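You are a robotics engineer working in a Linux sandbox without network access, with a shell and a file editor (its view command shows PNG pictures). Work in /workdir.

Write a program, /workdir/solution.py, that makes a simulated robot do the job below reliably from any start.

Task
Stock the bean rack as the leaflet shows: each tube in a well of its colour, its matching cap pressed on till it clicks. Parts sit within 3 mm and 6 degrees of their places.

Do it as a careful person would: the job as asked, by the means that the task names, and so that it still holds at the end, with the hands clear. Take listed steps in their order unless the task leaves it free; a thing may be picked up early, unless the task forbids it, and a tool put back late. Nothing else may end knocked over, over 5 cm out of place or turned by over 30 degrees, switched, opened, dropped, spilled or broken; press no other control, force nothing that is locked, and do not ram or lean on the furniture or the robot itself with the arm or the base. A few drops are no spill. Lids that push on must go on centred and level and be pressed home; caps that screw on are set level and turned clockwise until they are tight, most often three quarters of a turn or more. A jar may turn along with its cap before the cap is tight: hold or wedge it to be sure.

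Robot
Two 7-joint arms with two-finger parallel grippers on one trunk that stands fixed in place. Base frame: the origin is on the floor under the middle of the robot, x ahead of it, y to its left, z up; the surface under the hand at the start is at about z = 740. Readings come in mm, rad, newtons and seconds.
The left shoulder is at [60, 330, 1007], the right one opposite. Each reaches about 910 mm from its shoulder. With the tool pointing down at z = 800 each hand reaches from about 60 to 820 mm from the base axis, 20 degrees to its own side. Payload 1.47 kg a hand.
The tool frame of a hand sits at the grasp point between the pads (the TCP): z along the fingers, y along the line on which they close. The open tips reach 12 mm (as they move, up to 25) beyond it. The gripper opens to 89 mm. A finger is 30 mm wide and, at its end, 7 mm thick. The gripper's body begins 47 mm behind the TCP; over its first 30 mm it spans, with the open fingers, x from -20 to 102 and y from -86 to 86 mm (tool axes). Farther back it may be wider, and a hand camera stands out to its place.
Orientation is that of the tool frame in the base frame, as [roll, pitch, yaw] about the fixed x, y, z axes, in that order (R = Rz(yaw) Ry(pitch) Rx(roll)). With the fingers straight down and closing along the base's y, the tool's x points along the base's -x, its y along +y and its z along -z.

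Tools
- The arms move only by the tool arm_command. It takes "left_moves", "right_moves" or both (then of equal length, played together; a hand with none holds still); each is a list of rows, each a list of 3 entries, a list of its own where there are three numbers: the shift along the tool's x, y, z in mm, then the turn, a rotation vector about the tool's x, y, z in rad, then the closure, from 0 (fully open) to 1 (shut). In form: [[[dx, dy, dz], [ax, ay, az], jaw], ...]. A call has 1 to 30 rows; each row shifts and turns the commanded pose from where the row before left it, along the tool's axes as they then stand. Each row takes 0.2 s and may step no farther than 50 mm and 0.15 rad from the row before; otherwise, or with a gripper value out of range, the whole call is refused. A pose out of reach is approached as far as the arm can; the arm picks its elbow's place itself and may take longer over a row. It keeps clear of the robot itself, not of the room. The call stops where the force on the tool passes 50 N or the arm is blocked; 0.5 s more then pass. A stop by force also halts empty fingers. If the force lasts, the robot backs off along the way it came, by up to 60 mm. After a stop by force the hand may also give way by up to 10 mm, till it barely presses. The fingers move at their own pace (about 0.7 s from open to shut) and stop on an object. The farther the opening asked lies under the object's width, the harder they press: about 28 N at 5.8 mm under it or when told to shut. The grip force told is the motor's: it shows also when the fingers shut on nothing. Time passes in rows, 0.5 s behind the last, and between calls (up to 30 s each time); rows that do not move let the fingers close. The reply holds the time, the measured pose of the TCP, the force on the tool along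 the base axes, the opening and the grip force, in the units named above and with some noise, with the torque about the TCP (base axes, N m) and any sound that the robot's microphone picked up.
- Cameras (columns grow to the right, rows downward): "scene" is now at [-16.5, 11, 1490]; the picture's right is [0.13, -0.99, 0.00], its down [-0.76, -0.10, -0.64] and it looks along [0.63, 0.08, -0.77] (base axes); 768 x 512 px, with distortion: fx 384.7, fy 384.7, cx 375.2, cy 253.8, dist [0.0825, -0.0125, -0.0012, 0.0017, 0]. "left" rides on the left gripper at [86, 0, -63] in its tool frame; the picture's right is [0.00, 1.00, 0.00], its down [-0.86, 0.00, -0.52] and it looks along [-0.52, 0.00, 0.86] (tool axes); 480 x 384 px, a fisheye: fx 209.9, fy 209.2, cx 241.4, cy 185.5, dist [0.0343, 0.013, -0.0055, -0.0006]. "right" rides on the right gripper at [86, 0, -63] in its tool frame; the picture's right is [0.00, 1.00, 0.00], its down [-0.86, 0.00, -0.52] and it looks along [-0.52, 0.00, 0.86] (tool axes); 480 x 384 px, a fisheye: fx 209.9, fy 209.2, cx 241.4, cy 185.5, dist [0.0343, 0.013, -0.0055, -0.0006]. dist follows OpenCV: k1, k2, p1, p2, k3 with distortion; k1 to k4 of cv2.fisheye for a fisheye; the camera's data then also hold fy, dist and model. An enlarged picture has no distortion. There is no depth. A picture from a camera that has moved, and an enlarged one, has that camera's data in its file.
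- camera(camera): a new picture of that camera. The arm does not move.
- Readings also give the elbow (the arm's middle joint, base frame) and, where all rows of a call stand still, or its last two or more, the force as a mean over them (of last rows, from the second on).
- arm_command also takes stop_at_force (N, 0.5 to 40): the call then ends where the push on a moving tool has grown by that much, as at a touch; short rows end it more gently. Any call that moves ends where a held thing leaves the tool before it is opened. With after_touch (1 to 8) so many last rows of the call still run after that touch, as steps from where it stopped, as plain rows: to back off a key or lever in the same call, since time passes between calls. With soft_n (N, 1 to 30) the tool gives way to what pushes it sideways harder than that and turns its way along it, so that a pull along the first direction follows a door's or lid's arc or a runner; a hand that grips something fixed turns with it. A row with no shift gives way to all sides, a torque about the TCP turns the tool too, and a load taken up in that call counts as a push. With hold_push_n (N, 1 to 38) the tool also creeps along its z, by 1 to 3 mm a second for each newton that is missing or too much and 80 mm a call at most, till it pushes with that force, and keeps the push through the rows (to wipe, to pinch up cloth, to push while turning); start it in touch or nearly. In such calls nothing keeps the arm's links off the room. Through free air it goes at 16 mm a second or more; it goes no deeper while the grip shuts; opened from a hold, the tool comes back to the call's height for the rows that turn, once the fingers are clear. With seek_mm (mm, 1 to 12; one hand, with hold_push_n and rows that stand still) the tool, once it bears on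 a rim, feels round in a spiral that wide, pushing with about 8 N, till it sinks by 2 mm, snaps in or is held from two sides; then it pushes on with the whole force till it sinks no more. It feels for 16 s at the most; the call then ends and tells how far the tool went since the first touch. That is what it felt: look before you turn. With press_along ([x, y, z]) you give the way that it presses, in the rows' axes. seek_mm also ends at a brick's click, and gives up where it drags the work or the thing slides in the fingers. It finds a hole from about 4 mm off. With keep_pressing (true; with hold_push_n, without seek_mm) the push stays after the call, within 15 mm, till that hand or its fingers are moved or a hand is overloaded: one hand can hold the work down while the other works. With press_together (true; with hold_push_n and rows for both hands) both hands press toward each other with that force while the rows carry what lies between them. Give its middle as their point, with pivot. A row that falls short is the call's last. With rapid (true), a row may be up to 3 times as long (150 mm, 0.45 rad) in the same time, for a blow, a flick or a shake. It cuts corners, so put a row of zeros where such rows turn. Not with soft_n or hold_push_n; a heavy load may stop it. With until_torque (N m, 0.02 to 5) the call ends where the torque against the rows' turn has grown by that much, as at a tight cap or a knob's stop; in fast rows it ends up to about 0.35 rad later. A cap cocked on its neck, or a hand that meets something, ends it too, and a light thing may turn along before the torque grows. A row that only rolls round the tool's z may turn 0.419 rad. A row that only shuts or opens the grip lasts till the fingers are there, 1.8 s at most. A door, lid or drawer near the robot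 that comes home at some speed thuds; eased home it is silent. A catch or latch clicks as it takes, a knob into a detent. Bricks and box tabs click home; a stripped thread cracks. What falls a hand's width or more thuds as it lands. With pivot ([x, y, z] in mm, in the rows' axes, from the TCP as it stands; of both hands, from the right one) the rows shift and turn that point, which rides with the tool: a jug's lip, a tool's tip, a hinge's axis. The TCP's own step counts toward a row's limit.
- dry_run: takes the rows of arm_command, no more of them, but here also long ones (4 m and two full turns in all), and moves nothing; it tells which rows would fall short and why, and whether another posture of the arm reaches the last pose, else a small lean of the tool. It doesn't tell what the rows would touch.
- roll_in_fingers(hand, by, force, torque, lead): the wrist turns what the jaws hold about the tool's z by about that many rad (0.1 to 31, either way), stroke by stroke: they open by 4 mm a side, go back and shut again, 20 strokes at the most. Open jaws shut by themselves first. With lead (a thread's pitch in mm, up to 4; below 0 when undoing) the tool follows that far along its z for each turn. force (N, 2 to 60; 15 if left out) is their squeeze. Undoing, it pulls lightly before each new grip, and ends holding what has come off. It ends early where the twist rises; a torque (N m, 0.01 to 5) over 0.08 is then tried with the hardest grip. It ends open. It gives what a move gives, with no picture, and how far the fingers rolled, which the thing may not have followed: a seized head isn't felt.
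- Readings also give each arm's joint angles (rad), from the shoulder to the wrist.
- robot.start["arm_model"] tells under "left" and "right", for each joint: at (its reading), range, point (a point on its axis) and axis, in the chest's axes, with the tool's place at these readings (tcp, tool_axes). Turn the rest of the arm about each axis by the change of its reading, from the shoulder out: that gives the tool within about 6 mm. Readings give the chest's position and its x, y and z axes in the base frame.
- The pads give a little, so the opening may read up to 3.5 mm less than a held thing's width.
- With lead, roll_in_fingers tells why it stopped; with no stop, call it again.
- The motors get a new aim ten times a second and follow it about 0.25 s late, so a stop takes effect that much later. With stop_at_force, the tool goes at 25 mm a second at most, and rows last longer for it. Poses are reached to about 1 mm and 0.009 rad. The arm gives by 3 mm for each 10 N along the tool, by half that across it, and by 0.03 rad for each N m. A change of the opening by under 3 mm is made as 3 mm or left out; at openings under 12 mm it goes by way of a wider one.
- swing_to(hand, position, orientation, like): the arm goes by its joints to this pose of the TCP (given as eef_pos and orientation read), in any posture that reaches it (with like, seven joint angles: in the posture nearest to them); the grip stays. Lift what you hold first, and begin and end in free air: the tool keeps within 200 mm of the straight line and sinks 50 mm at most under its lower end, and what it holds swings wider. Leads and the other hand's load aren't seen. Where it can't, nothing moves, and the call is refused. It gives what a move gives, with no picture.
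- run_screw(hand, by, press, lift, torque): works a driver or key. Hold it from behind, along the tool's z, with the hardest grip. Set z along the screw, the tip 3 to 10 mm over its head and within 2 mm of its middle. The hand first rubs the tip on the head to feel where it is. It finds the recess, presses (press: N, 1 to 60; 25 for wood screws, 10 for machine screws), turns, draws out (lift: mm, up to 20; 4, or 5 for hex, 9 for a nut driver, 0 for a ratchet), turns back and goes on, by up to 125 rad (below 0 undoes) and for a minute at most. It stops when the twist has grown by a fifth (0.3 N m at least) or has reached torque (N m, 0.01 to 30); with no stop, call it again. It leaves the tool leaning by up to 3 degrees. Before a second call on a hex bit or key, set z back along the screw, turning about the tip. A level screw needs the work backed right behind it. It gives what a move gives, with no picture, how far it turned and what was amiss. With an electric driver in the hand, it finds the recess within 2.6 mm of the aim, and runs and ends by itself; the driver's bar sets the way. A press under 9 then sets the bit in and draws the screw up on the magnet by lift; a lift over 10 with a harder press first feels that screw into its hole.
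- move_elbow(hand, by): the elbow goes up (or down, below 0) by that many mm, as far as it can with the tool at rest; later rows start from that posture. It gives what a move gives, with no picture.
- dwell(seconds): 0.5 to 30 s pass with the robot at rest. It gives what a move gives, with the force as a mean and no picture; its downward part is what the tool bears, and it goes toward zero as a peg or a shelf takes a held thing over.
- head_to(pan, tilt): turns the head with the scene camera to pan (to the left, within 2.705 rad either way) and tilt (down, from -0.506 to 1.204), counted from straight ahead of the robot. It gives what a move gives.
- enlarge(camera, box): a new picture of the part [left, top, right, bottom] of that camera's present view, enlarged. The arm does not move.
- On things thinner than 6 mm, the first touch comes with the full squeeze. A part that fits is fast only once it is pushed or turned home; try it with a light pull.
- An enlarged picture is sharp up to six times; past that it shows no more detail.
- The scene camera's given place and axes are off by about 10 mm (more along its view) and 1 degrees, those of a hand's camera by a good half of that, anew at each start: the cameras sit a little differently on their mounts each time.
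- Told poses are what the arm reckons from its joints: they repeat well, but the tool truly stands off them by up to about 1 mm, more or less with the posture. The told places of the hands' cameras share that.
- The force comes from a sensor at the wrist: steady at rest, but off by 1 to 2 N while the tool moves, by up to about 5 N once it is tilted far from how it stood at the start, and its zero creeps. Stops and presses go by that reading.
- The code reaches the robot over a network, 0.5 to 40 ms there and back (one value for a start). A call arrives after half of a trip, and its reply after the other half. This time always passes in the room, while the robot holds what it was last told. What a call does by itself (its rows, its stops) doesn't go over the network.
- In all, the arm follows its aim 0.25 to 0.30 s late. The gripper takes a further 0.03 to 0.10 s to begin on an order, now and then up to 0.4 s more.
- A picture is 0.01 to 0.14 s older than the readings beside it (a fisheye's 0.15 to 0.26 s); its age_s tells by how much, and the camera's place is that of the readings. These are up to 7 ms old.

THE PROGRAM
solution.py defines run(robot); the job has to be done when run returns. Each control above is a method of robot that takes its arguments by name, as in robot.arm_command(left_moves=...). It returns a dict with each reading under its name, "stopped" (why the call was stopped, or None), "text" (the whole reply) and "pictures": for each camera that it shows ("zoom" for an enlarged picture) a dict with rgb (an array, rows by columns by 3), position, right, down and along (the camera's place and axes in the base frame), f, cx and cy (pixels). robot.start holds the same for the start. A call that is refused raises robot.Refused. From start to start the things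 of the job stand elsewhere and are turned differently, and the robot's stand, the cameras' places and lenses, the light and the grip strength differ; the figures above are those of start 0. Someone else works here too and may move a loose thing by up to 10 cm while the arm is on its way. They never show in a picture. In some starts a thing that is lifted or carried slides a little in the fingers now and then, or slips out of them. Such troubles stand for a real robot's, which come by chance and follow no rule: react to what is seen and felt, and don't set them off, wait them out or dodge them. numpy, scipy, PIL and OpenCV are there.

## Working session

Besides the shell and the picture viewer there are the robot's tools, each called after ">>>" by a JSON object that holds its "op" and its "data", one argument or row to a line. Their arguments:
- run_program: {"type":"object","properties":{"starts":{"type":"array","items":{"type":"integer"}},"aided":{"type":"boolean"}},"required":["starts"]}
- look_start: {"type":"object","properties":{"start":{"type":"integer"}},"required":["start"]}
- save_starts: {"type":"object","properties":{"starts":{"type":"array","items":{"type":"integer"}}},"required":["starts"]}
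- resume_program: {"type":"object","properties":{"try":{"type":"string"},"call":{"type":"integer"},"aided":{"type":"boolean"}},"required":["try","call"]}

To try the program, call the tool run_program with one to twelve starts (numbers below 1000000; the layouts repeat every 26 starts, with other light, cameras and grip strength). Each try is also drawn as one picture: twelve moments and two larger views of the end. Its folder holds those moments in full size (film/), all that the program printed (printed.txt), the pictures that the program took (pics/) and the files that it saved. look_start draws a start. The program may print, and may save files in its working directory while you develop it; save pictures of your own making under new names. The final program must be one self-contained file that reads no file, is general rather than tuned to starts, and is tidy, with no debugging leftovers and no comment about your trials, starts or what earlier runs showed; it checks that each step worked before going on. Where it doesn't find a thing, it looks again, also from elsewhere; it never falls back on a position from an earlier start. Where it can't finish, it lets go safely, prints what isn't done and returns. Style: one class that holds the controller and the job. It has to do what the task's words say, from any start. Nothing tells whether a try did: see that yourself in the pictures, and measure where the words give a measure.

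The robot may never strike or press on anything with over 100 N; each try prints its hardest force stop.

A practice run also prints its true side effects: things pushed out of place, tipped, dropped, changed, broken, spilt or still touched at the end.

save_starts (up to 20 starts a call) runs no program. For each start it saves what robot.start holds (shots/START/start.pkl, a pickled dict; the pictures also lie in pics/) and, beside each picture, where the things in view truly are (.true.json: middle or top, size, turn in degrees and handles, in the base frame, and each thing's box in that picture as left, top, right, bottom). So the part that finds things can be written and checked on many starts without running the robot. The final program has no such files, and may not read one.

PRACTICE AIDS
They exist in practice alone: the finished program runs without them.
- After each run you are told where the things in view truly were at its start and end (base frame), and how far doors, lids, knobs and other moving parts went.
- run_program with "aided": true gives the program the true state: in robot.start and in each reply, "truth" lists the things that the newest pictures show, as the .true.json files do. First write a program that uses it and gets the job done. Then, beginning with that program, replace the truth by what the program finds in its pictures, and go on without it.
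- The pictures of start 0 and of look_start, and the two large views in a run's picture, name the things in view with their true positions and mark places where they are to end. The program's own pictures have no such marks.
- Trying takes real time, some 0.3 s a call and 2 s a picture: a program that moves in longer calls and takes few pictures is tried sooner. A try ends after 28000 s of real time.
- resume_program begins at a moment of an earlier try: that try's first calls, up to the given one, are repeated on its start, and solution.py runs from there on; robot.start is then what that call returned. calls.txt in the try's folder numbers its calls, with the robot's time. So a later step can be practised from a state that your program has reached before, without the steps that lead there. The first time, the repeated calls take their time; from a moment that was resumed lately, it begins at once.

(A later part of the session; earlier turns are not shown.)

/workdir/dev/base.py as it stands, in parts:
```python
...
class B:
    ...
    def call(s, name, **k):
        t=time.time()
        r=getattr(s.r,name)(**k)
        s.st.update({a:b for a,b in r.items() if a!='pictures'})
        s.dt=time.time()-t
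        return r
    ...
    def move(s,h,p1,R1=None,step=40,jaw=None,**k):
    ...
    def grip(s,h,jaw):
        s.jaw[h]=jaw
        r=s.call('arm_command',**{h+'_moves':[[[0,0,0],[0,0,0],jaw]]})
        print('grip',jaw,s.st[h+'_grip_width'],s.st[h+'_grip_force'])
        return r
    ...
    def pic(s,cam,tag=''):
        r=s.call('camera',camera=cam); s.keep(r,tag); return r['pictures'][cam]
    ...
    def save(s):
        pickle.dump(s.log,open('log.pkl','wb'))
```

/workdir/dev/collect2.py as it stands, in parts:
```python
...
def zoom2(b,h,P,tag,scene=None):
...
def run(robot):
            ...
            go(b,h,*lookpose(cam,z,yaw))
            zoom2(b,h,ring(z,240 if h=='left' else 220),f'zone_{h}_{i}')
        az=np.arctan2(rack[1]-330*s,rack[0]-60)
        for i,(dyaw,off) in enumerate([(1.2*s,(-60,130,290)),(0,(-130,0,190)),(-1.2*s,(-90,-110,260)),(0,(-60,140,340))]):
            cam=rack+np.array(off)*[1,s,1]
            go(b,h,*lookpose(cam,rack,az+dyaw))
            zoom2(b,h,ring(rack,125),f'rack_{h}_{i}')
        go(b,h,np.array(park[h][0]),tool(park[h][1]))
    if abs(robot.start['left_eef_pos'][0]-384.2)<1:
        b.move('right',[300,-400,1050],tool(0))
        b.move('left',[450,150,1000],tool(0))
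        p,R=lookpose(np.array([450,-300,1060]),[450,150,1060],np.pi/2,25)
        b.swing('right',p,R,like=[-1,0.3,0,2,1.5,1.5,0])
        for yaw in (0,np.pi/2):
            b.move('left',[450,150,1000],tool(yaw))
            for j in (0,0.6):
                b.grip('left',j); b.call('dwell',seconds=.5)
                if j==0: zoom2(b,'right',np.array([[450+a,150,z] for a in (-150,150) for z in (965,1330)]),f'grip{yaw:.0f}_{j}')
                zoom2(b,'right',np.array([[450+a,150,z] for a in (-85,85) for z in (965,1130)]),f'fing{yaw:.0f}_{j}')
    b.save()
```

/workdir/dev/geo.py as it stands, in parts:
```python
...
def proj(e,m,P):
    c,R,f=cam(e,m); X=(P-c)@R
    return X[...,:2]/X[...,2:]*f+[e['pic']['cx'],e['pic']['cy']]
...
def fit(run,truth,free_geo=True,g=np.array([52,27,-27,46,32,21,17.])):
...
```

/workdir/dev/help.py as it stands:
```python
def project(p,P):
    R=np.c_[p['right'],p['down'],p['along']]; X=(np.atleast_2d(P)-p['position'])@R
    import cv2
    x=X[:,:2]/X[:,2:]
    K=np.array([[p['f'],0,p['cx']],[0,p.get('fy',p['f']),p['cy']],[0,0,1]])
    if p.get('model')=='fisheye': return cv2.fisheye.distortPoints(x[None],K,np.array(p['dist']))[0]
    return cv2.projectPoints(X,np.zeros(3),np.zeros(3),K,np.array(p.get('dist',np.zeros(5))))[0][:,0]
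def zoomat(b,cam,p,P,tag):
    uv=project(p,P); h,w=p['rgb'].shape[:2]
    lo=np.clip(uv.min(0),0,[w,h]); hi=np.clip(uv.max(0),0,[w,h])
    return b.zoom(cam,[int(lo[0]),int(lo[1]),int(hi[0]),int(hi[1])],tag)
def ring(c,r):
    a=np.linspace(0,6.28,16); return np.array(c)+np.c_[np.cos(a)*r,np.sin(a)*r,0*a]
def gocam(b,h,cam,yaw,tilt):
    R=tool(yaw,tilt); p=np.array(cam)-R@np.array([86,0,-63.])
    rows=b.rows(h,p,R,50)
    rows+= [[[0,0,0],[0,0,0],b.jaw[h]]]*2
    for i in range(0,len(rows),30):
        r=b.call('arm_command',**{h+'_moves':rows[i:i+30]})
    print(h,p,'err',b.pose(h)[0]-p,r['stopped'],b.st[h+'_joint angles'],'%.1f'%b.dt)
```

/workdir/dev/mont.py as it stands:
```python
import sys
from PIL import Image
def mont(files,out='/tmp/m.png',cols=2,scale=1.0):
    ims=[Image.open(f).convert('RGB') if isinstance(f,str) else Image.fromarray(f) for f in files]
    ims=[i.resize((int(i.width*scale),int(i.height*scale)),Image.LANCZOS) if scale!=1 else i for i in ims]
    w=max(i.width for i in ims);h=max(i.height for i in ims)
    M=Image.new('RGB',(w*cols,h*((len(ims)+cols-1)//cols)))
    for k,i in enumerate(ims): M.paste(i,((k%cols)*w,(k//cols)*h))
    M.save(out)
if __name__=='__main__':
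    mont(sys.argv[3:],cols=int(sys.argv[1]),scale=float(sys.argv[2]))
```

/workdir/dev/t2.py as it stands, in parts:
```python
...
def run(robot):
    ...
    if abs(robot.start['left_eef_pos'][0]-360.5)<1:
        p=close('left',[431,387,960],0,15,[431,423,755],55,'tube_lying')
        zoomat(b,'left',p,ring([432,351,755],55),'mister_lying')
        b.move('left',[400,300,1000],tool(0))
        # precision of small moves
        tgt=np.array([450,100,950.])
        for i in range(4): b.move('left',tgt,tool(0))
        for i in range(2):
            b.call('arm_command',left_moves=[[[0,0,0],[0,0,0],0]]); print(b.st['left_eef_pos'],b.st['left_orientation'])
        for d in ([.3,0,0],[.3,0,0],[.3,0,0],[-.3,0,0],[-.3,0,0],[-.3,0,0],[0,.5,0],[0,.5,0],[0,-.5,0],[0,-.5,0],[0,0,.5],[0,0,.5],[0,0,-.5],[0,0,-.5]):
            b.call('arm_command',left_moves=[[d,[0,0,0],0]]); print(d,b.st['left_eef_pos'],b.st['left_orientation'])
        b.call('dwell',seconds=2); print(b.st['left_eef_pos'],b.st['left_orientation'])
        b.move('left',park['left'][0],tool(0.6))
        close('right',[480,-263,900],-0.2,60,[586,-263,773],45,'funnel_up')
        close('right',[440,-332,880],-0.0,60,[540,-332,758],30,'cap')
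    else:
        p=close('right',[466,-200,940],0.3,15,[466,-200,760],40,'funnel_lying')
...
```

>>> {"op": "run_program", "data": {
  "starts": [0,3,4,6,7,8,10,12],
  "aided": true
}}

```text
start 0: the program ran to its end; ended at 51 s after 33 calls; force stops 0; side effects: none; picture: runs/007_start0/film.png
truly, at the start (base frame, mm): tube rack middle [549.0, 35.0, 763.0], turned 172.0 degrees; bean tube middle [760.0, 223.0, 785.0], turned -68.0 degrees; bean tube middle [729.0, 490.0, 755.0], turned -5.0 degrees; bean tube middle [499.0, 227.0, 799.0], turned -24.0 degrees; bean tube middle [661.0, 413.0, 799.0], turned -13.0 degrees; bean tube middle [431.0, 423.0, 755.0], turned -96.0 degrees; bean tube middle [563.0, 158.0, 755.0], turned -2.0 degrees; bean tube middle [714.0, 290.0, 799.0], turned -14.0 degrees; dosing funnel middle [586.0, -263.0, 773.0], turned -23.0 degrees; bean mister middle [432.0, 351.0, 755.0], turned 84.0 degrees; tube cap middle [513.0, -180.0, 758.0], turned -159.0 degrees; tube cap middle [573.0, -193.0, 758.0], turned 180.0 degrees; tube cap middle [609.0, -376.0, 756.0], turned 96.0 degrees; tube cap middle [540.0, -332.0, 758.0], turned -90.0 degrees; tube cap middle [680.0, -332.0, 758.0], turned -90.0 degrees; tube cap middle [693.0, -205.0, 758.0], turned 88.0 degrees
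truly, at the end (base frame, mm): tube rack middle [549.0, 35.0, 763.0], turned 172.0 degrees; bean tube middle [760.0, 223.0, 785.0], turned -68.0 degrees; bean tube middle [729.0, 490.0, 755.0], turned -5.0 degrees; bean tube middle [499.0, 227.0, 799.0], turned -24.0 degrees; bean tube middle [661.0, 413.0, 799.0], turned -13.0 degrees; bean tube middle [431.0, 423.0, 755.0], turned -96.0 degrees; bean tube middle [563.0, 158.0, 755.0], turned -2.0 degrees; bean tube middle [714.0, 290.0, 799.0], turned -14.0 degrees; dosing funnel middle [586.0, -263.0, 773.0], turned -23.0 degrees; bean mister middle [432.0, 351.0, 755.0], turned 84.0 degrees; tube cap middle [513.0, -180.0, 758.0], turned -159.0 degrees; tube cap middle [573.0, -193.0, 758.0], turned 180.0 degrees; tube cap middle [609.0, -376.0, 756.0], turned 96.0 degrees; tube cap middle [540.0, -332.0, 758.0], turned -90.0 degrees; tube cap middle [680.0, -332.0, 758.0], turned -90.0 degrees; tube cap middle [693.0, -205.0, 758.0], turned 88.0 degrees

start 3: the program ran to its end; ended at 52 s after 33 calls; force stops 0; side effects: none; picture: runs/007_start3/film.png
truly, at the start (base frame, mm): tube rack middle [688.0, 11.0, 763.0], turned -3.0 degrees; bean tube middle [617.0, 212.0, 799.0], turned 116.0 degrees; bean tube middle [745.0, 368.0, 799.0], turned 25.0 degrees; bean tube middle [681.0, 482.0, 755.0], turned -179.0 degrees; bean tube middle [779.0, 108.0, 755.0], turned 36.0 degrees; bean tube middle [764.0, 201.0, 799.0], turned 77.0 degrees; bean tube middle [527.0, 412.0, 755.0], turned 91.0 degrees; bean tube middle [748.0, 262.0, 799.0], turned 180.0 degrees; dosing funnel middle [560.0, -249.0, 763.0], turned -26.0 degrees; bean mister middle [628.0, 299.0, 796.0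], turned 38.0 degrees; tube cap middle [809.0, -172.0, 758.0], turned -131.0 degrees; tube cap middle [727.0, -155.0, 758.0], turned -84.0 degrees; tube cap middle [710.0, -332.0, 758.0], turned -90.0 degrees; tube cap middle [592.0, -377.0, 753.0], turned 177.0 degrees; tube cap middle [640.0, -151.0, 758.0], turned -2.0 degrees; tube cap middle [772.0, -334.0, 758.0], turned 39.0 degrees
truly, at the end (base frame, mm): tube rack middle [688.0, 11.0, 763.0], turned -3.0 degrees; bean tube middle [617.0, 212.0, 799.0], turned 116.0 degrees; bean tube middle [745.0, 368.0, 799.0], turned 25.0 degrees; bean tube middle [681.0, 482.0, 755.0], turned -179.0 degrees; bean tube middle [779.0, 108.0, 755.0], turned 36.0 degrees; bean tube middle [764.0, 201.0, 799.0], turned 77.0 degrees; bean tube middle [527.0, 412.0, 755.0], turned 91.0 degrees; bean tube middle [748.0, 262.0, 799.0], turned 180.0 degrees; dosing funnel middle [560.0, -249.0, 763.0], turned -26.0 degrees; bean mister middle [628.0, 299.0, 796.0], turned 38.0 degrees; tube cap middle [809.0, -172.0, 758.0], turned -131.0 degrees; tube cap middle [727.0, -155.0, 758.0], turned -84.0 degrees; tube cap middle [710.0, -332.0, 758.0], turned -90.0 degrees; tube cap middle [592.0, -377.0, 753.0], turned 177.0 degrees; tube cap middle [640.0, -151.0, 758.0], turned -2.0 degrees; tube cap middle [772.0, -334.0, 758.0], turned 39.0 degrees

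start 4: the program ran to its end; ended at 52 s after 33 calls; force stops 0; side effects: none; picture: runs/007_start4/film.png
truly, at the start (base frame, mm): tube rack middle [573.0, 0.0, 763.0], turned -179.0 degrees; bean tube middle [550.0, 247.0, 799.0], turned 135.0 degrees; bean tube middle [593.0, 62.0, 781.0], turned 77.0 degrees; bean tube middle [530.0, 319.0, 799.0], turned -113.0 degrees; bean tube middle [710.0, 177.0, 799.0], turned 83.0 degrees; bean tube middle [645.0, 272.0, 799.0], turned 139.0 degrees; bean tube middle [711.0, 118.0, 799.0], turned -141.0 degrees; bean tube middle [778.0, 234.0, 755.0], turned 88.0 degrees; dosing funnel middle [452.0, -344.0, 763.0], turned 2.0 degrees; bean mister middle [450.0, 218.0, 755.0], turned 91.0 degrees; tube cap middle [682.0, -373.0, 758.0], turned -94.0 degrees; tube cap middle [589.0, -247.0, 755.0], turned 11.0 degrees; tube cap middle [589.0, -443.0, 758.0], turned -154.0 degrees; tube cap middle [520.0, -478.0, 756.0], turned 156.0 degrees; tube cap middle [531.0, -246.0, 756.0], turned 69.0 degrees; tube cap middle [687.0, -267.0, 758.0], turned 128.0 degrees
truly, at the end (base frame, mm): tube rack middle [573.0, 0.0, 763.0], turned -179.0 degrees; bean tube middle [550.0, 247.0, 799.0], turned 135.0 degrees; bean tube middle [593.0, 62.0, 781.0], turned 77.0 degrees; bean tube middle [530.0, 319.0, 799.0], turned -113.0 degrees; bean tube middle [710.0, 177.0, 799.0], turned 83.0 degrees; bean tube middle [645.0, 272.0, 799.0], turned 139.0 degrees; bean tube middle [711.0, 118.0, 799.0], turned -141.0 degrees; bean tube middle [778.0, 234.0, 755.0], turned 88.0 degrees; dosing funnel middle [452.0, -344.0, 763.0], turned 2.0 degrees; bean mister middle [450.0, 218.0, 755.0],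 turned 91.0 degrees; tube cap middle [682.0, -373.0, 758.0], turned -94.0 degrees; tube cap middle [589.0, -247.0, 755.0], turned 11.0 degrees; tube cap middle [589.0, -443.0, 758.0], turned -154.0 degrees; tube cap middle [520.0, -478.0, 756.0], turned 156.0 degrees; tube cap middle [531.0, -246.0, 756.0], turned 69.0 degrees; tube cap middle [687.0, -267.0, 758.0], turned 128.0 degrees

start 6: the program crashed; ended at 55 s after 36 calls; force stops 0; side effects: none; picture: runs/007_start6/film.png
truly, at the start (base frame, mm): tube rack middle [551.0, 62.0, 763.0], turned 179.0 degrees; bean tube middle [736.0, 535.0, 755.0], turned -6.0 degrees; bean tube middle [784.0, 305.0, 755.0], turned -91.0 degrees; bean tube middle [509.0, 450.0, 799.0], turned -34.0 degrees; bean tube middle [562.0, 359.0, 799.0], turned -60.0 degrees; bean tube middle [563.0, 539.0, 755.0], turned 1.0 degrees; bean tube middle [610.0, 287.0, 799.0], turned 27.0 degrees; bean tube middle [643.0, 373.0, 799.0], turned 86.0 degrees; dosing funnel middle [466.0, -200.0, 760.0], turned 81.0 degrees; bean mister middle [502.0, 329.0, 796.0], turned -27.0 degrees; tube cap middle [711.0, -229.0, 758.0], turned -14.0 degrees; tube cap middle [627.0, -146.0, 758.0], turned 171.0 degrees; tube cap middle [593.0, -295.0, 758.0], turned -101.0 degrees; tube cap middle [545.0, -122.0, 758.0], turned 13.0 degrees; tube cap middle [714.0, -302.0, 758.0], turned -85.0 degrees; tube cap middle [680.0, -103.0, 758.0], turned 6.0 degrees
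truly, at the end (base frame, mm): tube rack middle [551.0, 62.0, 763.0], turned 179.0 degrees; bean tube middle [736.0, 535.0, 755.0], turned -6.0 degrees; bean tube middle [784.0, 305.0, 755.0], turned -91.0 degrees; bean tube middle [509.0, 450.0, 799.0], turned -34.0 degrees; bean tube middle [562.0, 359.0, 799.0], turned -60.0 degrees; bean tube middle [563.0, 539.0, 755.0], turned 1.0 degrees; bean tube middle [610.0, 287.0, 799.0], turned 27.0 degrees; bean tube middle [643.0, 373.0, 799.0], turned 86.0 degrees; dosing funnel middle [466.0, -200.0, 760.0], turned 81.0 degrees; bean mister middle [502.0, 329.0, 796.0], turned -27.0 degrees; tube cap middle [711.0, -229.0, 758.0], turned -14.0 degrees; tube cap middle [627.0, -146.0, 758.0], turned 171.0 degrees; tube cap middle [593.0, -295.0, 758.0], turned -101.0 degrees; tube cap middle [545.0, -122.0, 758.0], turned 13.0 degrees; tube cap middle [714.0, -302.0, 758.0], turned -85.0 degrees; tube cap middle [680.0, -103.0, 758.0], turned 6.0 degrees
Traceback (most recent call last):
  File "solution.py", line 136, in run
    b.swing('right',p,R,like=[-1,0.3,0,2,1.5,1.5,0])
    ~~~~~~~^^^^^^^^^^^^^^^^^^^^^^^^^^^^^^^^^^^^^^^^^
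  File "solution.py", line 48, in swing
    r=s.call('swing_to',hand=h,position=list(map(float,p)),orientation=Rot.from_matrix(R).as_euler('xyz').tolist(),**k)
  File "solution.py", line 15, in call
    r=getattr(s.r,name)(**k)
Refused: it found no way there; nothing moved

start 7: the program ran to its end; ended at 51 s after 33 calls; force stops 0; side effects: none; picture: runs/007_start7/film.png
truly, at the start (base frame, mm): tube rack middle [594.0, 150.0, 763.0], turned 138.0 degrees; bean tube middle [641.0, 586.0, 755.0], turned -4.0 degrees; bean tube middle [659.0, 517.0, 799.0], turned 22.0 degrees; bean tube middle [540.0, 482.0, 799.0], turned -90.0 degrees; bean tube middle [680.0, 338.0, 799.0], turned -90.0 degrees; bean tube middle [570.0, 345.0, 799.0], turned 89.0 degrees; bean tube middle [782.0, 414.0, 755.0], turned 89.0 degrees; bean tube middle [441.0, 324.0, 755.0], turned 90.0 degrees; dosing funnel middle [524.0, -155.0, 773.0], turned -103.0 degrees; bean mister middle [536.0, 411.0, 796.0], turned 159.0 degrees; tube cap middle [693.0, -150.0, 758.0], turned 28.0 degrees; tube cap middle [727.0, -216.0, 758.0], turned -36.0 degrees; tube cap middle [619.0, -231.0, 758.0], turned -86.0 degrees; tube cap middle [519.0, -262.0, 758.0], turned 23.0 degrees; tube cap middle [501.0, -58.0, 755.0], turned 39.0 degrees; tube cap middle [704.0, -57.0, 758.0], turned 103.0 degrees
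truly, at the end (base frame, mm): tube rack middle [594.0, 150.0, 763.0], turned 138.0 degrees; bean tube middle [641.0, 586.0, 755.0], turned -4.0 degrees; bean tube middle [659.0, 517.0, 799.0], turned 22.0 degrees; bean tube middle [540.0, 482.0, 799.0], turned -90.0 degrees; bean tube middle [680.0, 338.0, 799.0], turned -90.0 degrees; bean tube middle [570.0, 345.0, 799.0], turned 89.0 degrees; bean tube middle [782.0, 414.0, 755.0], turned 89.0 degrees; bean tube middle [441.0, 324.0, 755.0], turned 90.0 degrees; dosing funnel middle [524.0, -155.0, 773.0], turned -103.0 degrees; bean mister middle [536.0, 411.0, 796.0], turned 159.0 degrees; tube cap middle [693.0, -150.0, 758.0], turned 28.0 degrees; tube cap middle [727.0, -216.0, 758.0], turned -36.0 degrees; tube cap middle [619.0, -231.0, 758.0], turned -86.0 degrees; tube cap middle [519.0, -262.0, 758.0], turned 23.0 degrees; tube cap middle [501.0, -58.0, 755.0], turned 39.0 degrees; tube cap middle [704.0, -57.0, 758.0], turned 103.0 degrees

start 8: the program ran to its end; ended at 51 s after 33 calls; force stops 0; side effects: none; picture: runs/007_start8/film.png
truly, at the start (base frame, mm): tube rack middle [600.0, -17.0, 763.0], turned 92.0 degrees; bean tube middle [612.0, 157.0, 799.0], turned 111.0 degrees; bean tube middle [758.0, 437.0, 755.0], turned -1.0 degrees; bean tube middle [633.0, 283.0, 799.0], turned -47.0 degrees; bean tube middle [840.0, 309.0, 755.0], turned 90.0 degrees; bean tube middle [478.0, 304.0, 755.0], turned 90.0 degrees; bean tube middle [637.0, 430.0, 755.0], turned 0.0 degrees; bean tube middle [475.0, 395.0, 755.0], turned -113.0 degrees; dosing funnel middle [493.0, -307.0, 763.0], turned 116.0 degrees; bean mister middle [560.0, 232.0, 796.0], turned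 148.0 degrees; tube cap middle [585.0, -193.0, 755.0], turned 22.0 degrees; tube cap middle [755.0, -354.0, 758.0], turned 82.0 degrees; tube cap middle [676.0, -424.0, 755.0], turned 171.0 degrees; tube cap middle [672.0, -356.0, 758.0], turned 169.0 degrees; tube cap middle [742.0, -422.0, 755.0], turned -116.0 degrees; tube cap middle [771.0, -195.0, 754.0], turned -153.0 degrees
truly, at the end (base frame, mm): tube rack middle [600.0, -17.0, 763.0], turned 92.0 degrees; bean tube middle [612.0, 157.0, 799.0], turned 111.0 degrees; bean tube middle [758.0, 437.0, 755.0], turned -1.0 degrees; bean tube middle [633.0, 283.0, 799.0], turned -47.0 degrees; bean tube middle [840.0, 309.0, 755.0], turned 90.0 degrees; bean tube middle [478.0, 304.0, 755.0], turned 90.0 degrees; bean tube middle [637.0, 430.0, 755.0], turned 0.0 degrees; bean tube middle [475.0, 395.0, 755.0], turned -113.0 degrees; dosing funnel middle [493.0, -307.0, 763.0], turned 116.0 degrees; bean mister middle [560.0, 232.0, 796.0], turned 148.0 degrees; tube cap middle [585.0, -193.0, 755.0], turned 22.0 degrees; tube cap middle [755.0, -354.0, 758.0], turned 82.0 degrees; tube cap middle [676.0, -424.0, 755.0], turned 171.0 degrees; tube cap middle [672.0, -356.0, 758.0], turned 169.0 degrees; tube cap middle [742.0, -422.0, 755.0], turned -116.0 degrees; tube cap middle [771.0, -195.0, 754.0], turned -153.0 degrees

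start 10: the program ran to its end; ended at 51 s after 33 calls; force stops 0; side effects: none; picture: runs/007_start10/film.png
truly, at the start (base frame, mm): tube rack middle [610.0, 25.0, 763.0], turned -90.0 degrees; bean tube middle [433.0, 372.0, 755.0], turned 85.0 degrees; bean tube middle [784.0, 444.0, 755.0], turned 96.0 degrees; bean tube middle [549.0, 215.0, 799.0], turned -10.0 degrees; bean tube middle [615.0, 175.0, 792.0], turned -174.0 degrees; bean tube middle [771.0, 210.0, 780.0], turned 13.0 degrees; bean tube middle [647.0, 338.0, 799.0], turned -142.0 degrees; bean tube middle [508.0, 364.0, 799.0], turned 99.0 degrees; dosing funnel middle [522.0, -261.0, 773.0], turned -130.0 degrees; bean mister middle [538.0, 260.0, 796.0], turned -90.0 degrees; tube cap middle [555.0, -156.0, 758.0], turned 54.0 degrees; tube cap middle [617.0, -257.0, 758.0], turned -111.0 degrees; tube cap middle [665.0, -377.0, 755.0], turned 50.0 degrees; tube cap middle [557.0, -363.0, 758.0], turned 70.0 degrees; tube cap middle [730.0, -362.0, 754.0], turned 136.0 degrees; tube cap middle [660.0, -172.0, 758.0], turned 57.0 degrees
truly, at the end (base frame, mm): tube rack middle [610.0, 25.0, 763.0], turned -90.0 degrees; bean tube middle [433.0, 372.0, 755.0], turned 85.0 degrees; bean tube middle [784.0, 444.0, 755.0], turned 96.0 degrees; bean tube middle [549.0, 215.0, 799.0], turned -10.0 degrees; bean tube middle [615.0, 175.0, 792.0], turned -174.0 degrees; bean tube middle [771.0, 210.0, 780.0], turned 13.0 degrees; bean tube middle [647.0, 338.0, 799.0], turned -142.0 degrees; bean tube middle [508.0, 364.0, 799.0], turned 99.0 degrees; dosing funnel middle [522.0, -261.0, 773.0], turned -130.0 degrees; bean mister middle [538.0, 260.0, 796.0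], turned -90.0 degrees; tube cap middle [555.0, -156.0, 758.0], turned 54.0 degrees; tube cap middle [617.0, -257.0, 758.0], turned -111.0 degrees; tube cap middle [665.0, -377.0, 755.0], turned 50.0 degrees; tube cap middle [557.0, -363.0, 758.0], turned 70.0 degrees; tube cap middle [730.0, -362.0, 754.0], turned 136.0 degrees; tube cap middle [660.0, -172.0, 758.0], turned 57.0 degrees

start 12: the program ran to its end; ended at 51 s after 33 calls; force stops 0; side effects: none; picture: runs/007_start12/film.png
truly, at the start (base frame, mm): tube rack middle [684.0, -12.0, 763.0], turned -166.0 degrees; bean tube middle [803.0, 128.0, 755.0], turned -1.0 degrees; bean tube middle [818.0, 482.0, 755.0], turned -1.0 degrees; bean tube middle [655.0, 349.0, 799.0], turned 157.0 degrees; bean tube middle [761.0, 269.0, 799.0], turned -50.0 degrees; bean tube middle [725.0, 415.0, 799.0], turned -50.0 degrees; bean tube middle [533.0, 336.0, 755.0], turned 89.0 degrees; bean tube middle [884.0, 345.0, 755.0], turned -89.0 degrees; dosing funnel middle [632.0, -269.0, 773.0], turned 137.0 degrees; bean mister middle [607.0, 235.0, 796.0], turned 113.0 degrees; tube cap middle [722.0, -259.0, 758.0], turned 44.0 degrees; tube cap middle [704.0, -157.0, 758.0], turned -124.0 degrees; tube cap middle [712.0, -381.0, 755.0], turned -16.0 degrees; tube cap middle [598.0, -362.0, 755.0], turned -104.0 degrees; tube cap middle [829.0, -347.0, 755.0], turned -114.0 degrees; tube cap middle [642.0, -142.0, 755.0], turned 57.0 degrees
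truly, at the end (base frame, mm): tube rack middle [684.0, -12.0, 763.0], turned -166.0 degrees; bean tube middle [803.0, 128.0, 755.0], turned -1.0 degrees; bean tube middle [818.0, 482.0, 755.0], turned -1.0 degrees; bean tube middle [655.0, 349.0, 799.0], turned 157.0 degrees; bean tube middle [761.0, 269.0, 799.0], turned -50.0 degrees; bean tube middle [725.0, 415.0, 799.0], turned -50.0 degrees; bean tube middle [533.0, 336.0, 755.0], turned 89.0 degrees; bean tube middle [884.0, 345.0, 755.0], turned -89.0 degrees; dosing funnel middle [632.0, -269.0, 773.0], turned 137.0 degrees; bean mister middle [607.0, 235.0, 796.0], turned 113.0 degrees; tube cap middle [722.0, -259.0, 758.0], turned 44.0 degrees; tube cap middle [704.0, -157.0, 758.0], turned -124.0 degrees; tube cap middle [712.0, -381.0, 755.0], turned -16.0 degrees; tube cap middle [598.0, -362.0, 755.0], turned -104.0 degrees; tube cap middle [829.0, -347.0, 755.0], turned -114.0 degrees; tube cap middle [642.0, -142.0, 755.0], turned 57.0 degrees
```

```bash
cd /workdir; cat runs/007_start3/out.txt | cut -c1-150; python3 dev/mont.py 3 1 $(ls runs/007_start6/pics/*zoom.png | tail -6)
```

```text
swing left [330.0, 520.4, 1029.9] [-0.607, -0.504, -0.005, 2.332, 0.0, 1.318, -0.014] None 2.8s
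swing right [329.7, -520.1, 1029.9] [-0.607, -0.508, -0.003, 2.335, -0.005, 1.316, -0.009] None 2.7s
left [ 573.5    469.922 1036.858] err [ 0.1    0.478 -0.058] None [-0.41, 0.044, -0.11, 1.939, 0.777, 1.129, -0.403] 1.5
left [ 547.553  136.369 1032.95 ] err [0.047 0.031 1.15 ] None [-0.12, -0.003, 0.749, 2.011, -0.801, 1.077, 0.483] 2.3
left [596.772  62.801 987.619] err [-0.172  0.899 -0.519] None [-0.26, 0.19, 0.752, 1.97, -0.211, 0.602, 1.456] 2.2
left [558.571  42.934 851.29 ] err [ 0.029 -0.234  0.01 ] None [0.094, 0.332, 0.452, 2.182, -2.053, 0.401, 1.833] 2.2
left [628.238  -8.321 975.799] err [ 0.262  0.221 -0.199] None [0.108, 0.663, 0.766, 1.309, -0.749, 1.258, -0.794] 2.0
left [ 583.895  142.702 1006.3  ] err [ 0.605 -0.502  0.3  ] None [-0.824, -0.084, 1.072, 2.173, 0.819, 0.59, -0.724] 2.4
left [ 330  520 1030] err [0.1 0.6 1.3] None [-1.292, -0.604, 0.525, 2.32, 0.295, 1.368, -0.307] 2.1
right [ 575.703 -432.936 1033.491] err [-0.203  0.436  1.609] None [-0.344, -0.024, -0.099, 2.044, 0.84, 1.035, -0.456] 1.5
right [ 562.16   -99.207 1034.236] err [-0.06   0.407  0.764] None [0.019, 0.147, 0.705, 1.854, -0.867, 1.192, 0.506] 2.3
right [595.61  -41.896 986.887] err [-0.11  -1.104 -0.287] None [-0.166, 0.215, 0.695, 1.939, -0.237, 0.606, 1.478] 2.3
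right [559.372 -22.608 851.838] err [ 0.128  1.108 -0.538] None [0.145, 0.363, 0.443, 2.143, -2.018, 0.426, 1.791] 2.2
right [629.839  30.655 976.211] err [ 0.461 -0.155 -0.511] None [0.204, 0.723, 0.724, 1.189, -0.747, 1.314, -0.827] 2.1
right [ 584.745 -122.297 1005.793] err [-0.145  0.197 -0.393] None [-0.782, -0.044, 1.082, 2.162, 0.771, 0.546, -0.689] 2.3
right [ 330 -520 1030] err [ 0.9 -1.2  1.1] None [-1.276, -0.597, 0.517, 2.32, 0.284, 1.363, -0.297] 2.1
```

View /tmp/m.png

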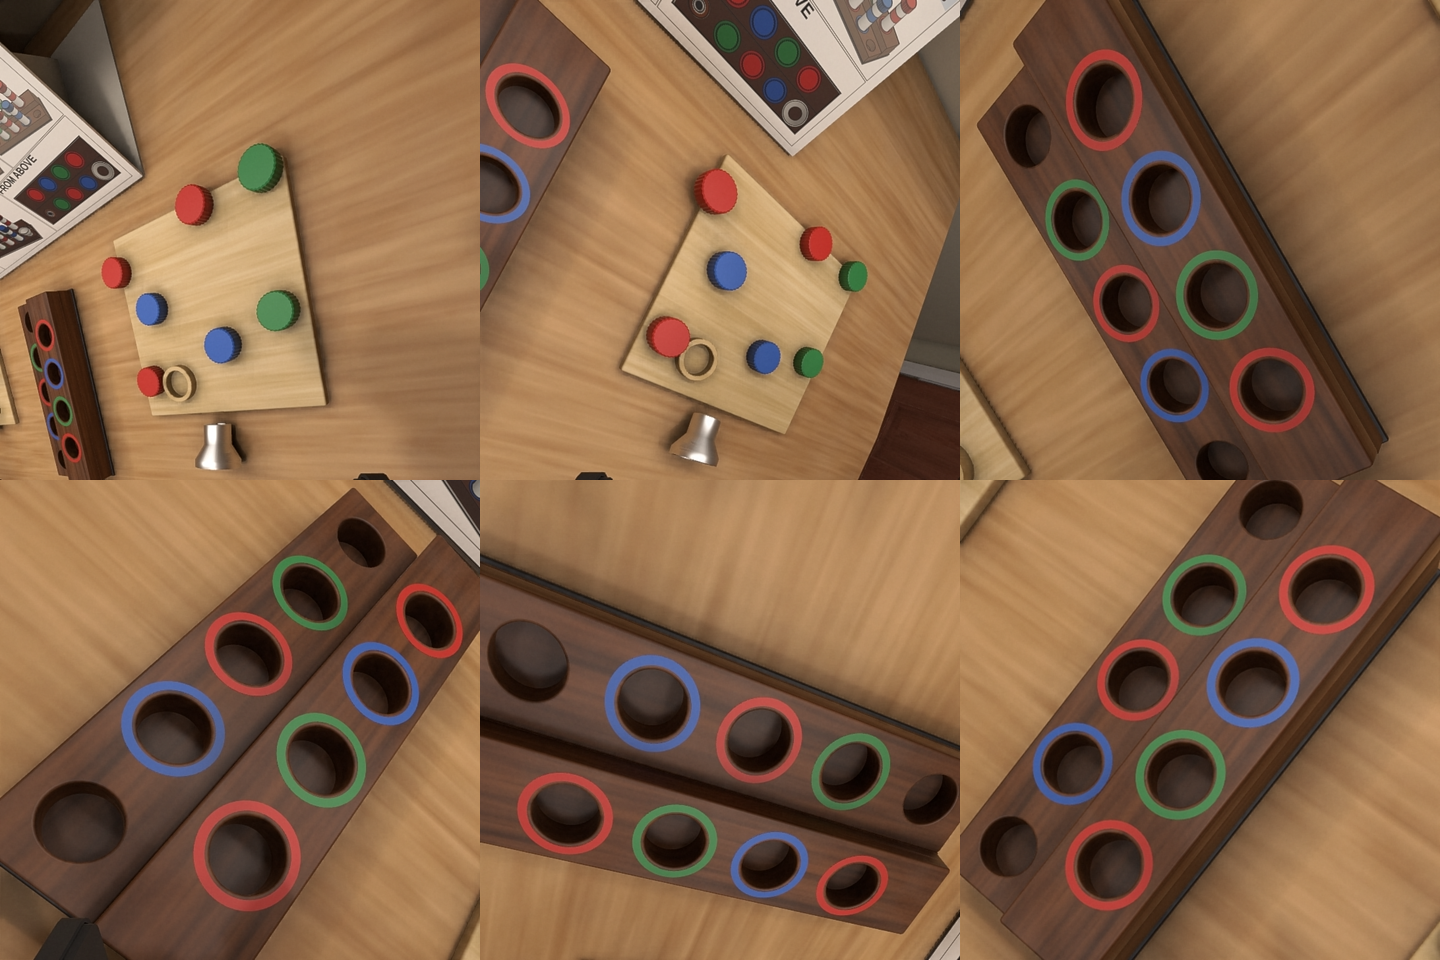

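```bash
cd /workdir; python3 - <<'EOF'
s=open('dev/collect2.py').read()
i=s.index("    if abs(robot.start['left_eef_pos'][0]-384.2)<1:")
s=s[:i]+'''    b.save()
    ray=np.array([450,0,950.])-robot.start['pictures']['scene']['position']; ray[1]=0; ray/=np.linalg.norm(ray)
    z=np.array([0,-1.,0])
    for k,x in enumerate([-ray,np.cross(-ray,z)*np.sign(np.cross(-ray,z)[2])]):
        R=np.c_[x,np.cross(z,x),z]
        b.move('left',[450,-20,950],R)
        for j in (0,0.6):
            b.grip('left',j); b.call('dwell',seconds=.5)
            sp=b.pic('scene')
            if j==0: zoom2(b,'scene',np.array([[450+a,y,950-a] for a in (-90,90) for y in (-60,370)]),f'grip{k}_{j}',sp)
            zoom2(b,'scene',np.array([[450+a,y,950-a] for a in (-45,45) for y in (-55,130)]),f'fing{k}_{j}',sp)
    b.save()
'''
open('dev/collect3.py','w').write(s)
EOF
cat dev/base.py dev/help.py dev/collect3.py > solution.py
```

```text
(no output)
```

>>> {"op": "run_program", "data": {
  "starts": [6],
  "aided": true
}}

```text
start 6: the program ran to its end; ended at 68 s after 53 calls; force stops 0; side effects: none; picture: runs/008_start6/film.png
truly, at the start (base frame, mm): tube rack middle [551.0, 62.0, 763.0], turned 179.0 degrees; bean tube middle [736.0, 535.0, 755.0], turned -6.0 degrees; bean tube middle [784.0, 305.0, 755.0], turned -91.0 degrees; bean tube middle [509.0, 450.0, 799.0], turned -34.0 degrees; bean tube middle [562.0, 359.0, 799.0], turned -60.0 degrees; bean tube middle [563.0, 539.0, 755.0], turned 1.0 degrees; bean tube middle [610.0, 287.0, 799.0], turned 27.0 degrees; bean tube middle [643.0, 373.0, 799.0], turned 86.0 degrees; dosing funnel middle [466.0, -200.0, 760.0], turned 81.0 degrees; bean mister middle [502.0, 329.0, 796.0], turned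 -27.0 degrees; tube cap middle [711.0, -229.0, 758.0], turned -14.0 degrees; tube cap middle [627.0, -146.0, 758.0], turned 171.0 degrees; tube cap middle [593.0, -295.0, 758.0], turned -101.0 degrees; tube cap middle [545.0, -122.0, 758.0], turned 13.0 degrees; tube cap middle [714.0, -302.0, 758.0], turned -85.0 degrees; tube cap middle [680.0, -103.0, 758.0], turned 6.0 degrees
truly, at the end (base frame, mm): tube rack middle [551.0, 62.0, 763.0], turned 179.0 degrees; bean tube middle [736.0, 535.0, 755.0], turned -6.0 degrees; bean tube middle [784.0, 305.0, 755.0], turned -91.0 degrees; bean tube middle [509.0, 450.0, 799.0], turned -34.0 degrees; bean tube middle [562.0, 359.0, 799.0], turned -60.0 degrees; bean tube middle [563.0, 539.0, 755.0], turned 1.0 degrees; bean tube middle [610.0, 287.0, 799.0], turned 27.0 degrees; bean tube middle [643.0, 373.0, 799.0], turned 86.0 degrees; dosing funnel middle [466.0, -200.0, 760.0], turned 81.0 degrees; bean mister middle [502.0, 329.0, 796.0], turned -27.0 degrees; tube cap middle [711.0, -229.0, 758.0], turned -14.0 degrees; tube cap middle [627.0, -146.0, 758.0], turned 171.0 degrees; tube cap middle [593.0, -295.0, 758.0], turned -101.0 degrees; tube cap middle [545.0, -122.0, 758.0], turned 13.0 degrees; tube cap middle [714.0, -302.0, 758.0], turned -85.0 degrees; tube cap middle [680.0, -103.0, 758.0], turned 6.0 degrees
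```

```bash
cd /workdir; cat > dev/gripview.py <<'EOF'
import sys; sys.path.insert(0,'dev')
from geo import *
from mont import mont
x=fit('008_start6',(551,62,179),False,np.array([54,28,-28,46,28,21.9,16.95])); m=x[24:31]
L=[e for e in pickle.load(open('runs/008_start6/log.pkl','rb')) if e['cam']=='zoom' and e['tag'][:4] in('grip','fing')]
out=[]
for e in L:
    p=np.array(e['st']['left_eef_pos']); R=Rot.from_euler('xyz',e['st']['left_orientation']).as_matrix()
    big=e['tag'][:4]=='grip'; ax=1 if e['tag'][4]=='0' else 0
    s=2.0 if big else 4.5
    zs=np.arange(-340 if big else -130,35,1/s); us=np.arange(-130 if big else -90 if ax else -60,130 if big else 60 if ax else 90,1/s)
    P=np.zeros((len(us),len(zs),3)); P[...,2]=zs; P[...,ax]=us[:,None]
    uv=proj(e,m,P@R.T+p).astype(np.float32)
    im=cv2.remap(e['pic']['rgb'],uv[...,0],uv[...,1],cv2.INTER_CUBIC); im=(255*(im/255.)**0.6).astype(np.uint8)
    st=40 if big else 10
    for z in range(-320,40,st):
        j=int((z-zs[0])*s)
        if 0<=j<len(zs): im[::3,j]=(0,255,255); cv2.putText(im,str(z),(j-10,10),0,.33,(255,0,0))
    for u in range(-120,130,st//2 if big else st):
        i=int((u-us[0])*s)
        if 0<=i<len(us): im[i,::3]=(0,255,255); cv2.putText(im,str(u),(0,i+3),0,.33,(255,0,0))
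    out.append(im)
mont([out[i] for i in (0,3,2,5)])
EOF
python3 dev/gripview.py; tail -8 runs/008_start6/out.txt
```

```text
008_start6 pose [551.25  62.27] 179.00510963992096 geo [ 53.98  28.   -28.    46.23  28.23  21.84  17.02]
[[-4.43 -0.65  8.9  -2.67 -4.56 -0.3  -0.4 ]
 [ 1.3   0.57 -1.54  7.78 -2.95  3.65  7.61]
 [10.69 -2.18  0.79  4.47  5.02 -7.92  0.24]]
rms [0.2, 0.37, 0.29, 0.55, 0.3, 0.85, 0.33, 0.46, 0.65] [639, 640, 670, 662, 639, 623, 671, 660, 659]
right [ 454.32   -81.025 1002.948] err [-0.42  -0.775 -0.448] None [-2.033, 0.459, 2.543, 2.588, 0.113, 0.319, -0.232] 2.2
right [ 330 -520 1030] err [ 0.4 -0.2  1.6] None [-2.669, 0.796, 2.365, 2.292, -0.525, 1.497, 0.515] 2.0
move left [450. -20. 950.] err [-1.3  0.4 -2.3] [ 0.001  0.003 -0.001] None 4.3s F [0.1, 0.8, -0.1] w 88.8 []
grip 0 88.8 0.0
grip 0.6 35.3 0.0
move left [450. -20. 950.] err [0.5 0.5 0.4] [ 0.    -0.001 -0.002] None 1.9s F [0.0, 0.4, -0.1] w 35.3 []
grip 0 88.8 0.1
grip 0.6 35.3 0.1
```

View /tmp/m.png

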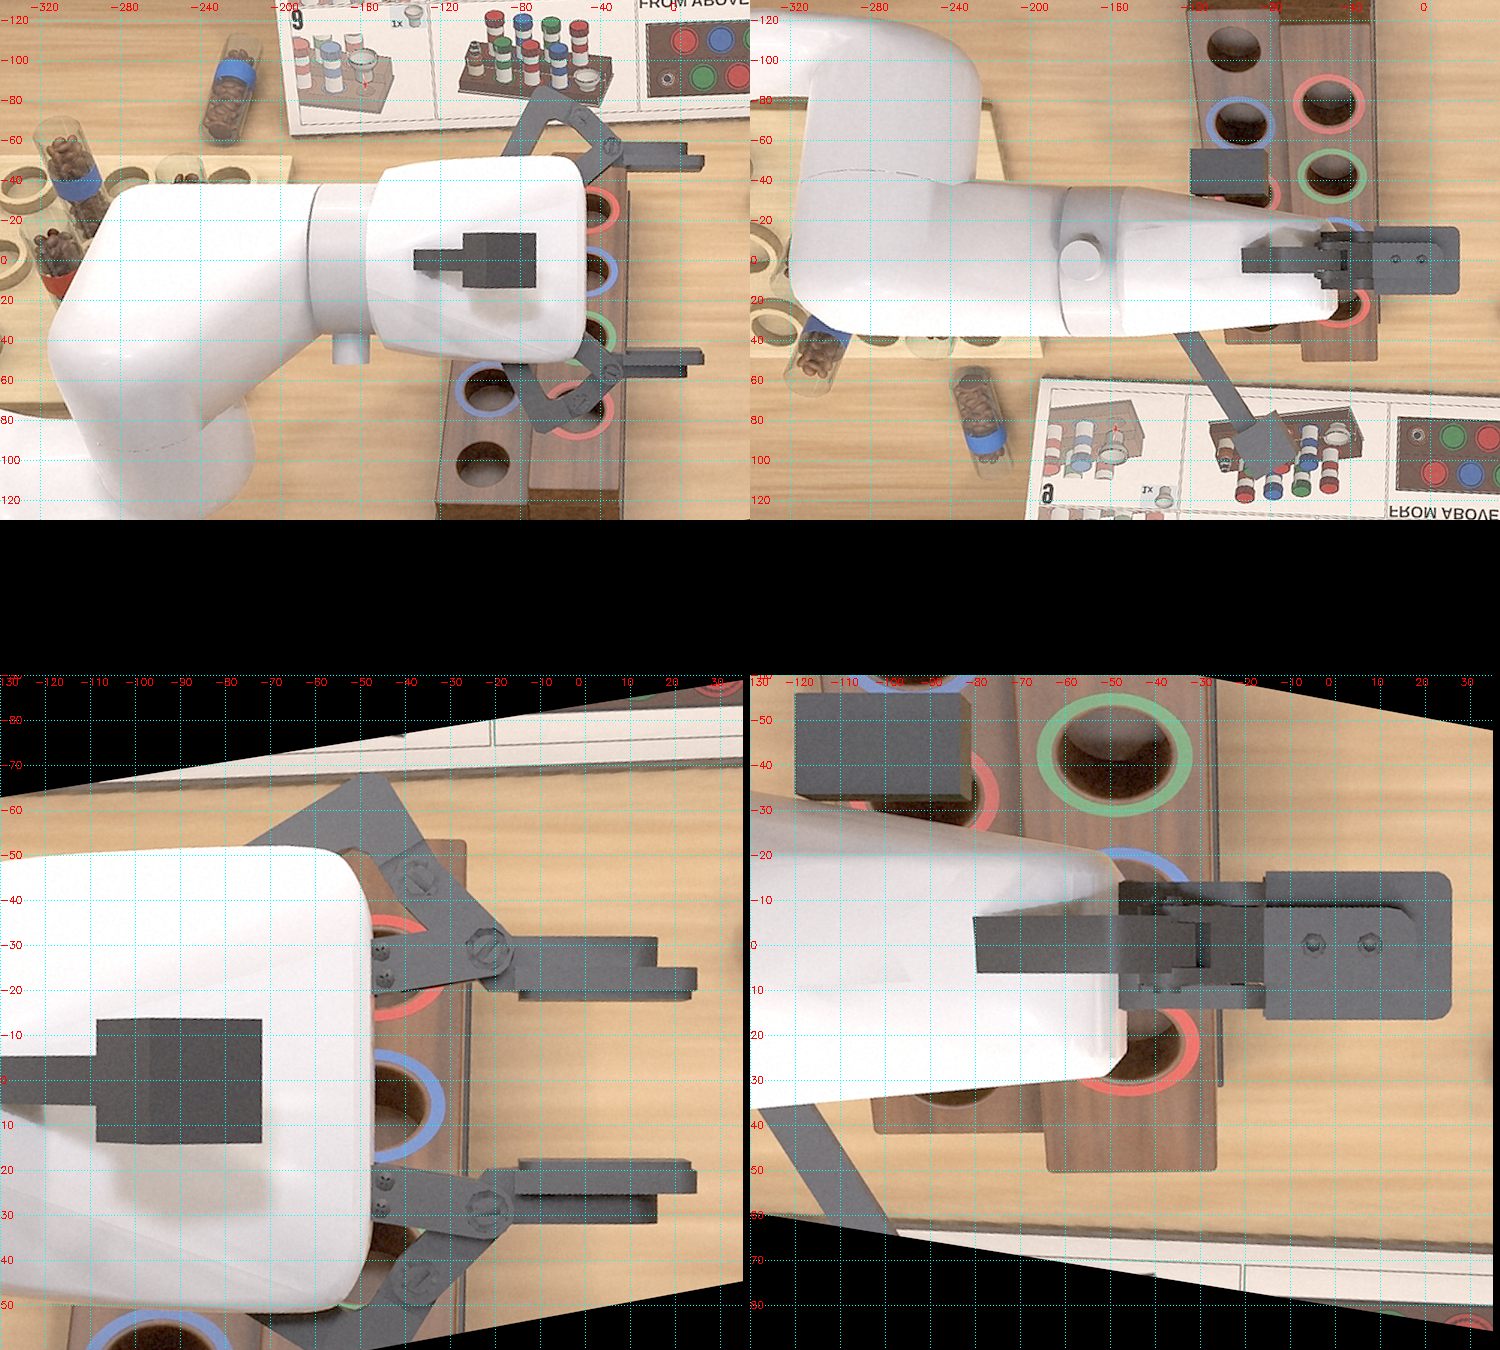

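```bash
cd /workdir; cat > dev/maps_test.py <<'EOF'
import sys; sys.path.insert(0,'dev')
from geo import *
from mont import mont
ims=[]
for run in ['007_start0','007_start3','007_start4','008_start6','007_start7','007_start8','007_start10','007_start12']:
    L={e['tag']:e for e in pickle.load(open(f'runs/{run}/log.pkl','rb'))}
    s=''
    for k in ['scene_left:scene','scene_rack:scene','scene_right:scene','zone_left_0:left','zone_left_1:left','zone_right_0:right','zone_right_1:right']:
        a=L[k]['pic']['rgb'].reshape(-1,3).astype(float); m=np.median(a,0)
        s+=' %3d %.2f %.2f |'%(m[1],m[0]/m[1],m[2]/m[1])
    print(run[4:],s, L['scene_left:scene']['pic']['position'])
    if run[4:] in('start10','start12','start4'):
        ims+= [L[k]['pic']['rgb'] for k in ['zone_left_0:left','zone_left_1:left','zone_right_0:right']]
mont(ims,cols=3)
EOF
python3 dev/maps_test.py
```

```text
start0   96 1.43 0.62 | 109 1.40 0.64 | 101 1.42 0.63 | 124 1.31 0.67 | 120 1.33 0.68 | 120 1.35 0.67 | 118 1.36 0.65 | [ -16.5   11.  1490. ]
start3  126 1.32 0.67 | 125 1.30 0.70 | 122 1.30 0.69 | 150 1.33 0.67 | 140 1.36 0.66 | 134 1.27 0.70 | 127 1.29 0.69 | [ -14.9   10.6 1492.1]
start4  125 1.34 0.68 | 141 1.30 0.70 | 130 1.32 0.69 |  93 1.31 0.70 |  85 1.29 0.71 | 114 1.32 0.71 | 115 1.34 0.70 | [ -16.   -10.7 1486.4]
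start6  129 1.41 0.65 | 147 1.36 0.67 | 133 1.38 0.68 | 139 1.35 0.67 | 132 1.33 0.66 | 125 1.34 0.68 | 119 1.37 0.68 | [ -19.8   18.  1487.3]
start7   94 1.37 0.68 | 108 1.34 0.69 | 107 1.36 0.70 | 106 1.29 0.72 |  98 1.32 0.71 | 108 1.31 0.71 | 108 1.32 0.71 | [ -17.6   18.3 1490.2]
start8  124 1.34 0.65 | 143 1.31 0.66 | 123 1.34 0.67 | 122 1.34 0.66 | 113 1.35 0.65 | 120 1.34 0.67 | 129 1.36 0.67 | [ -16.6    2.6 1488.8]
start10  101 1.40 0.63 |  90 1.40 0.67 |  96 1.39 0.66 | 112 1.40 0.67 | 116 1.42 0.67 |  98 1.43 0.66 |  94 1.46 0.66 | [ -16.6    2.5 1488.8]
start12  121 1.30 0.66 | 116 1.30 0.69 | 109 1.30 0.69 | 103 1.31 0.66 | 103 1.33 0.67 | 106 1.26 0.72 | 108 1.29 0.70 | [ -15.4   -2.9 1490.6]
```

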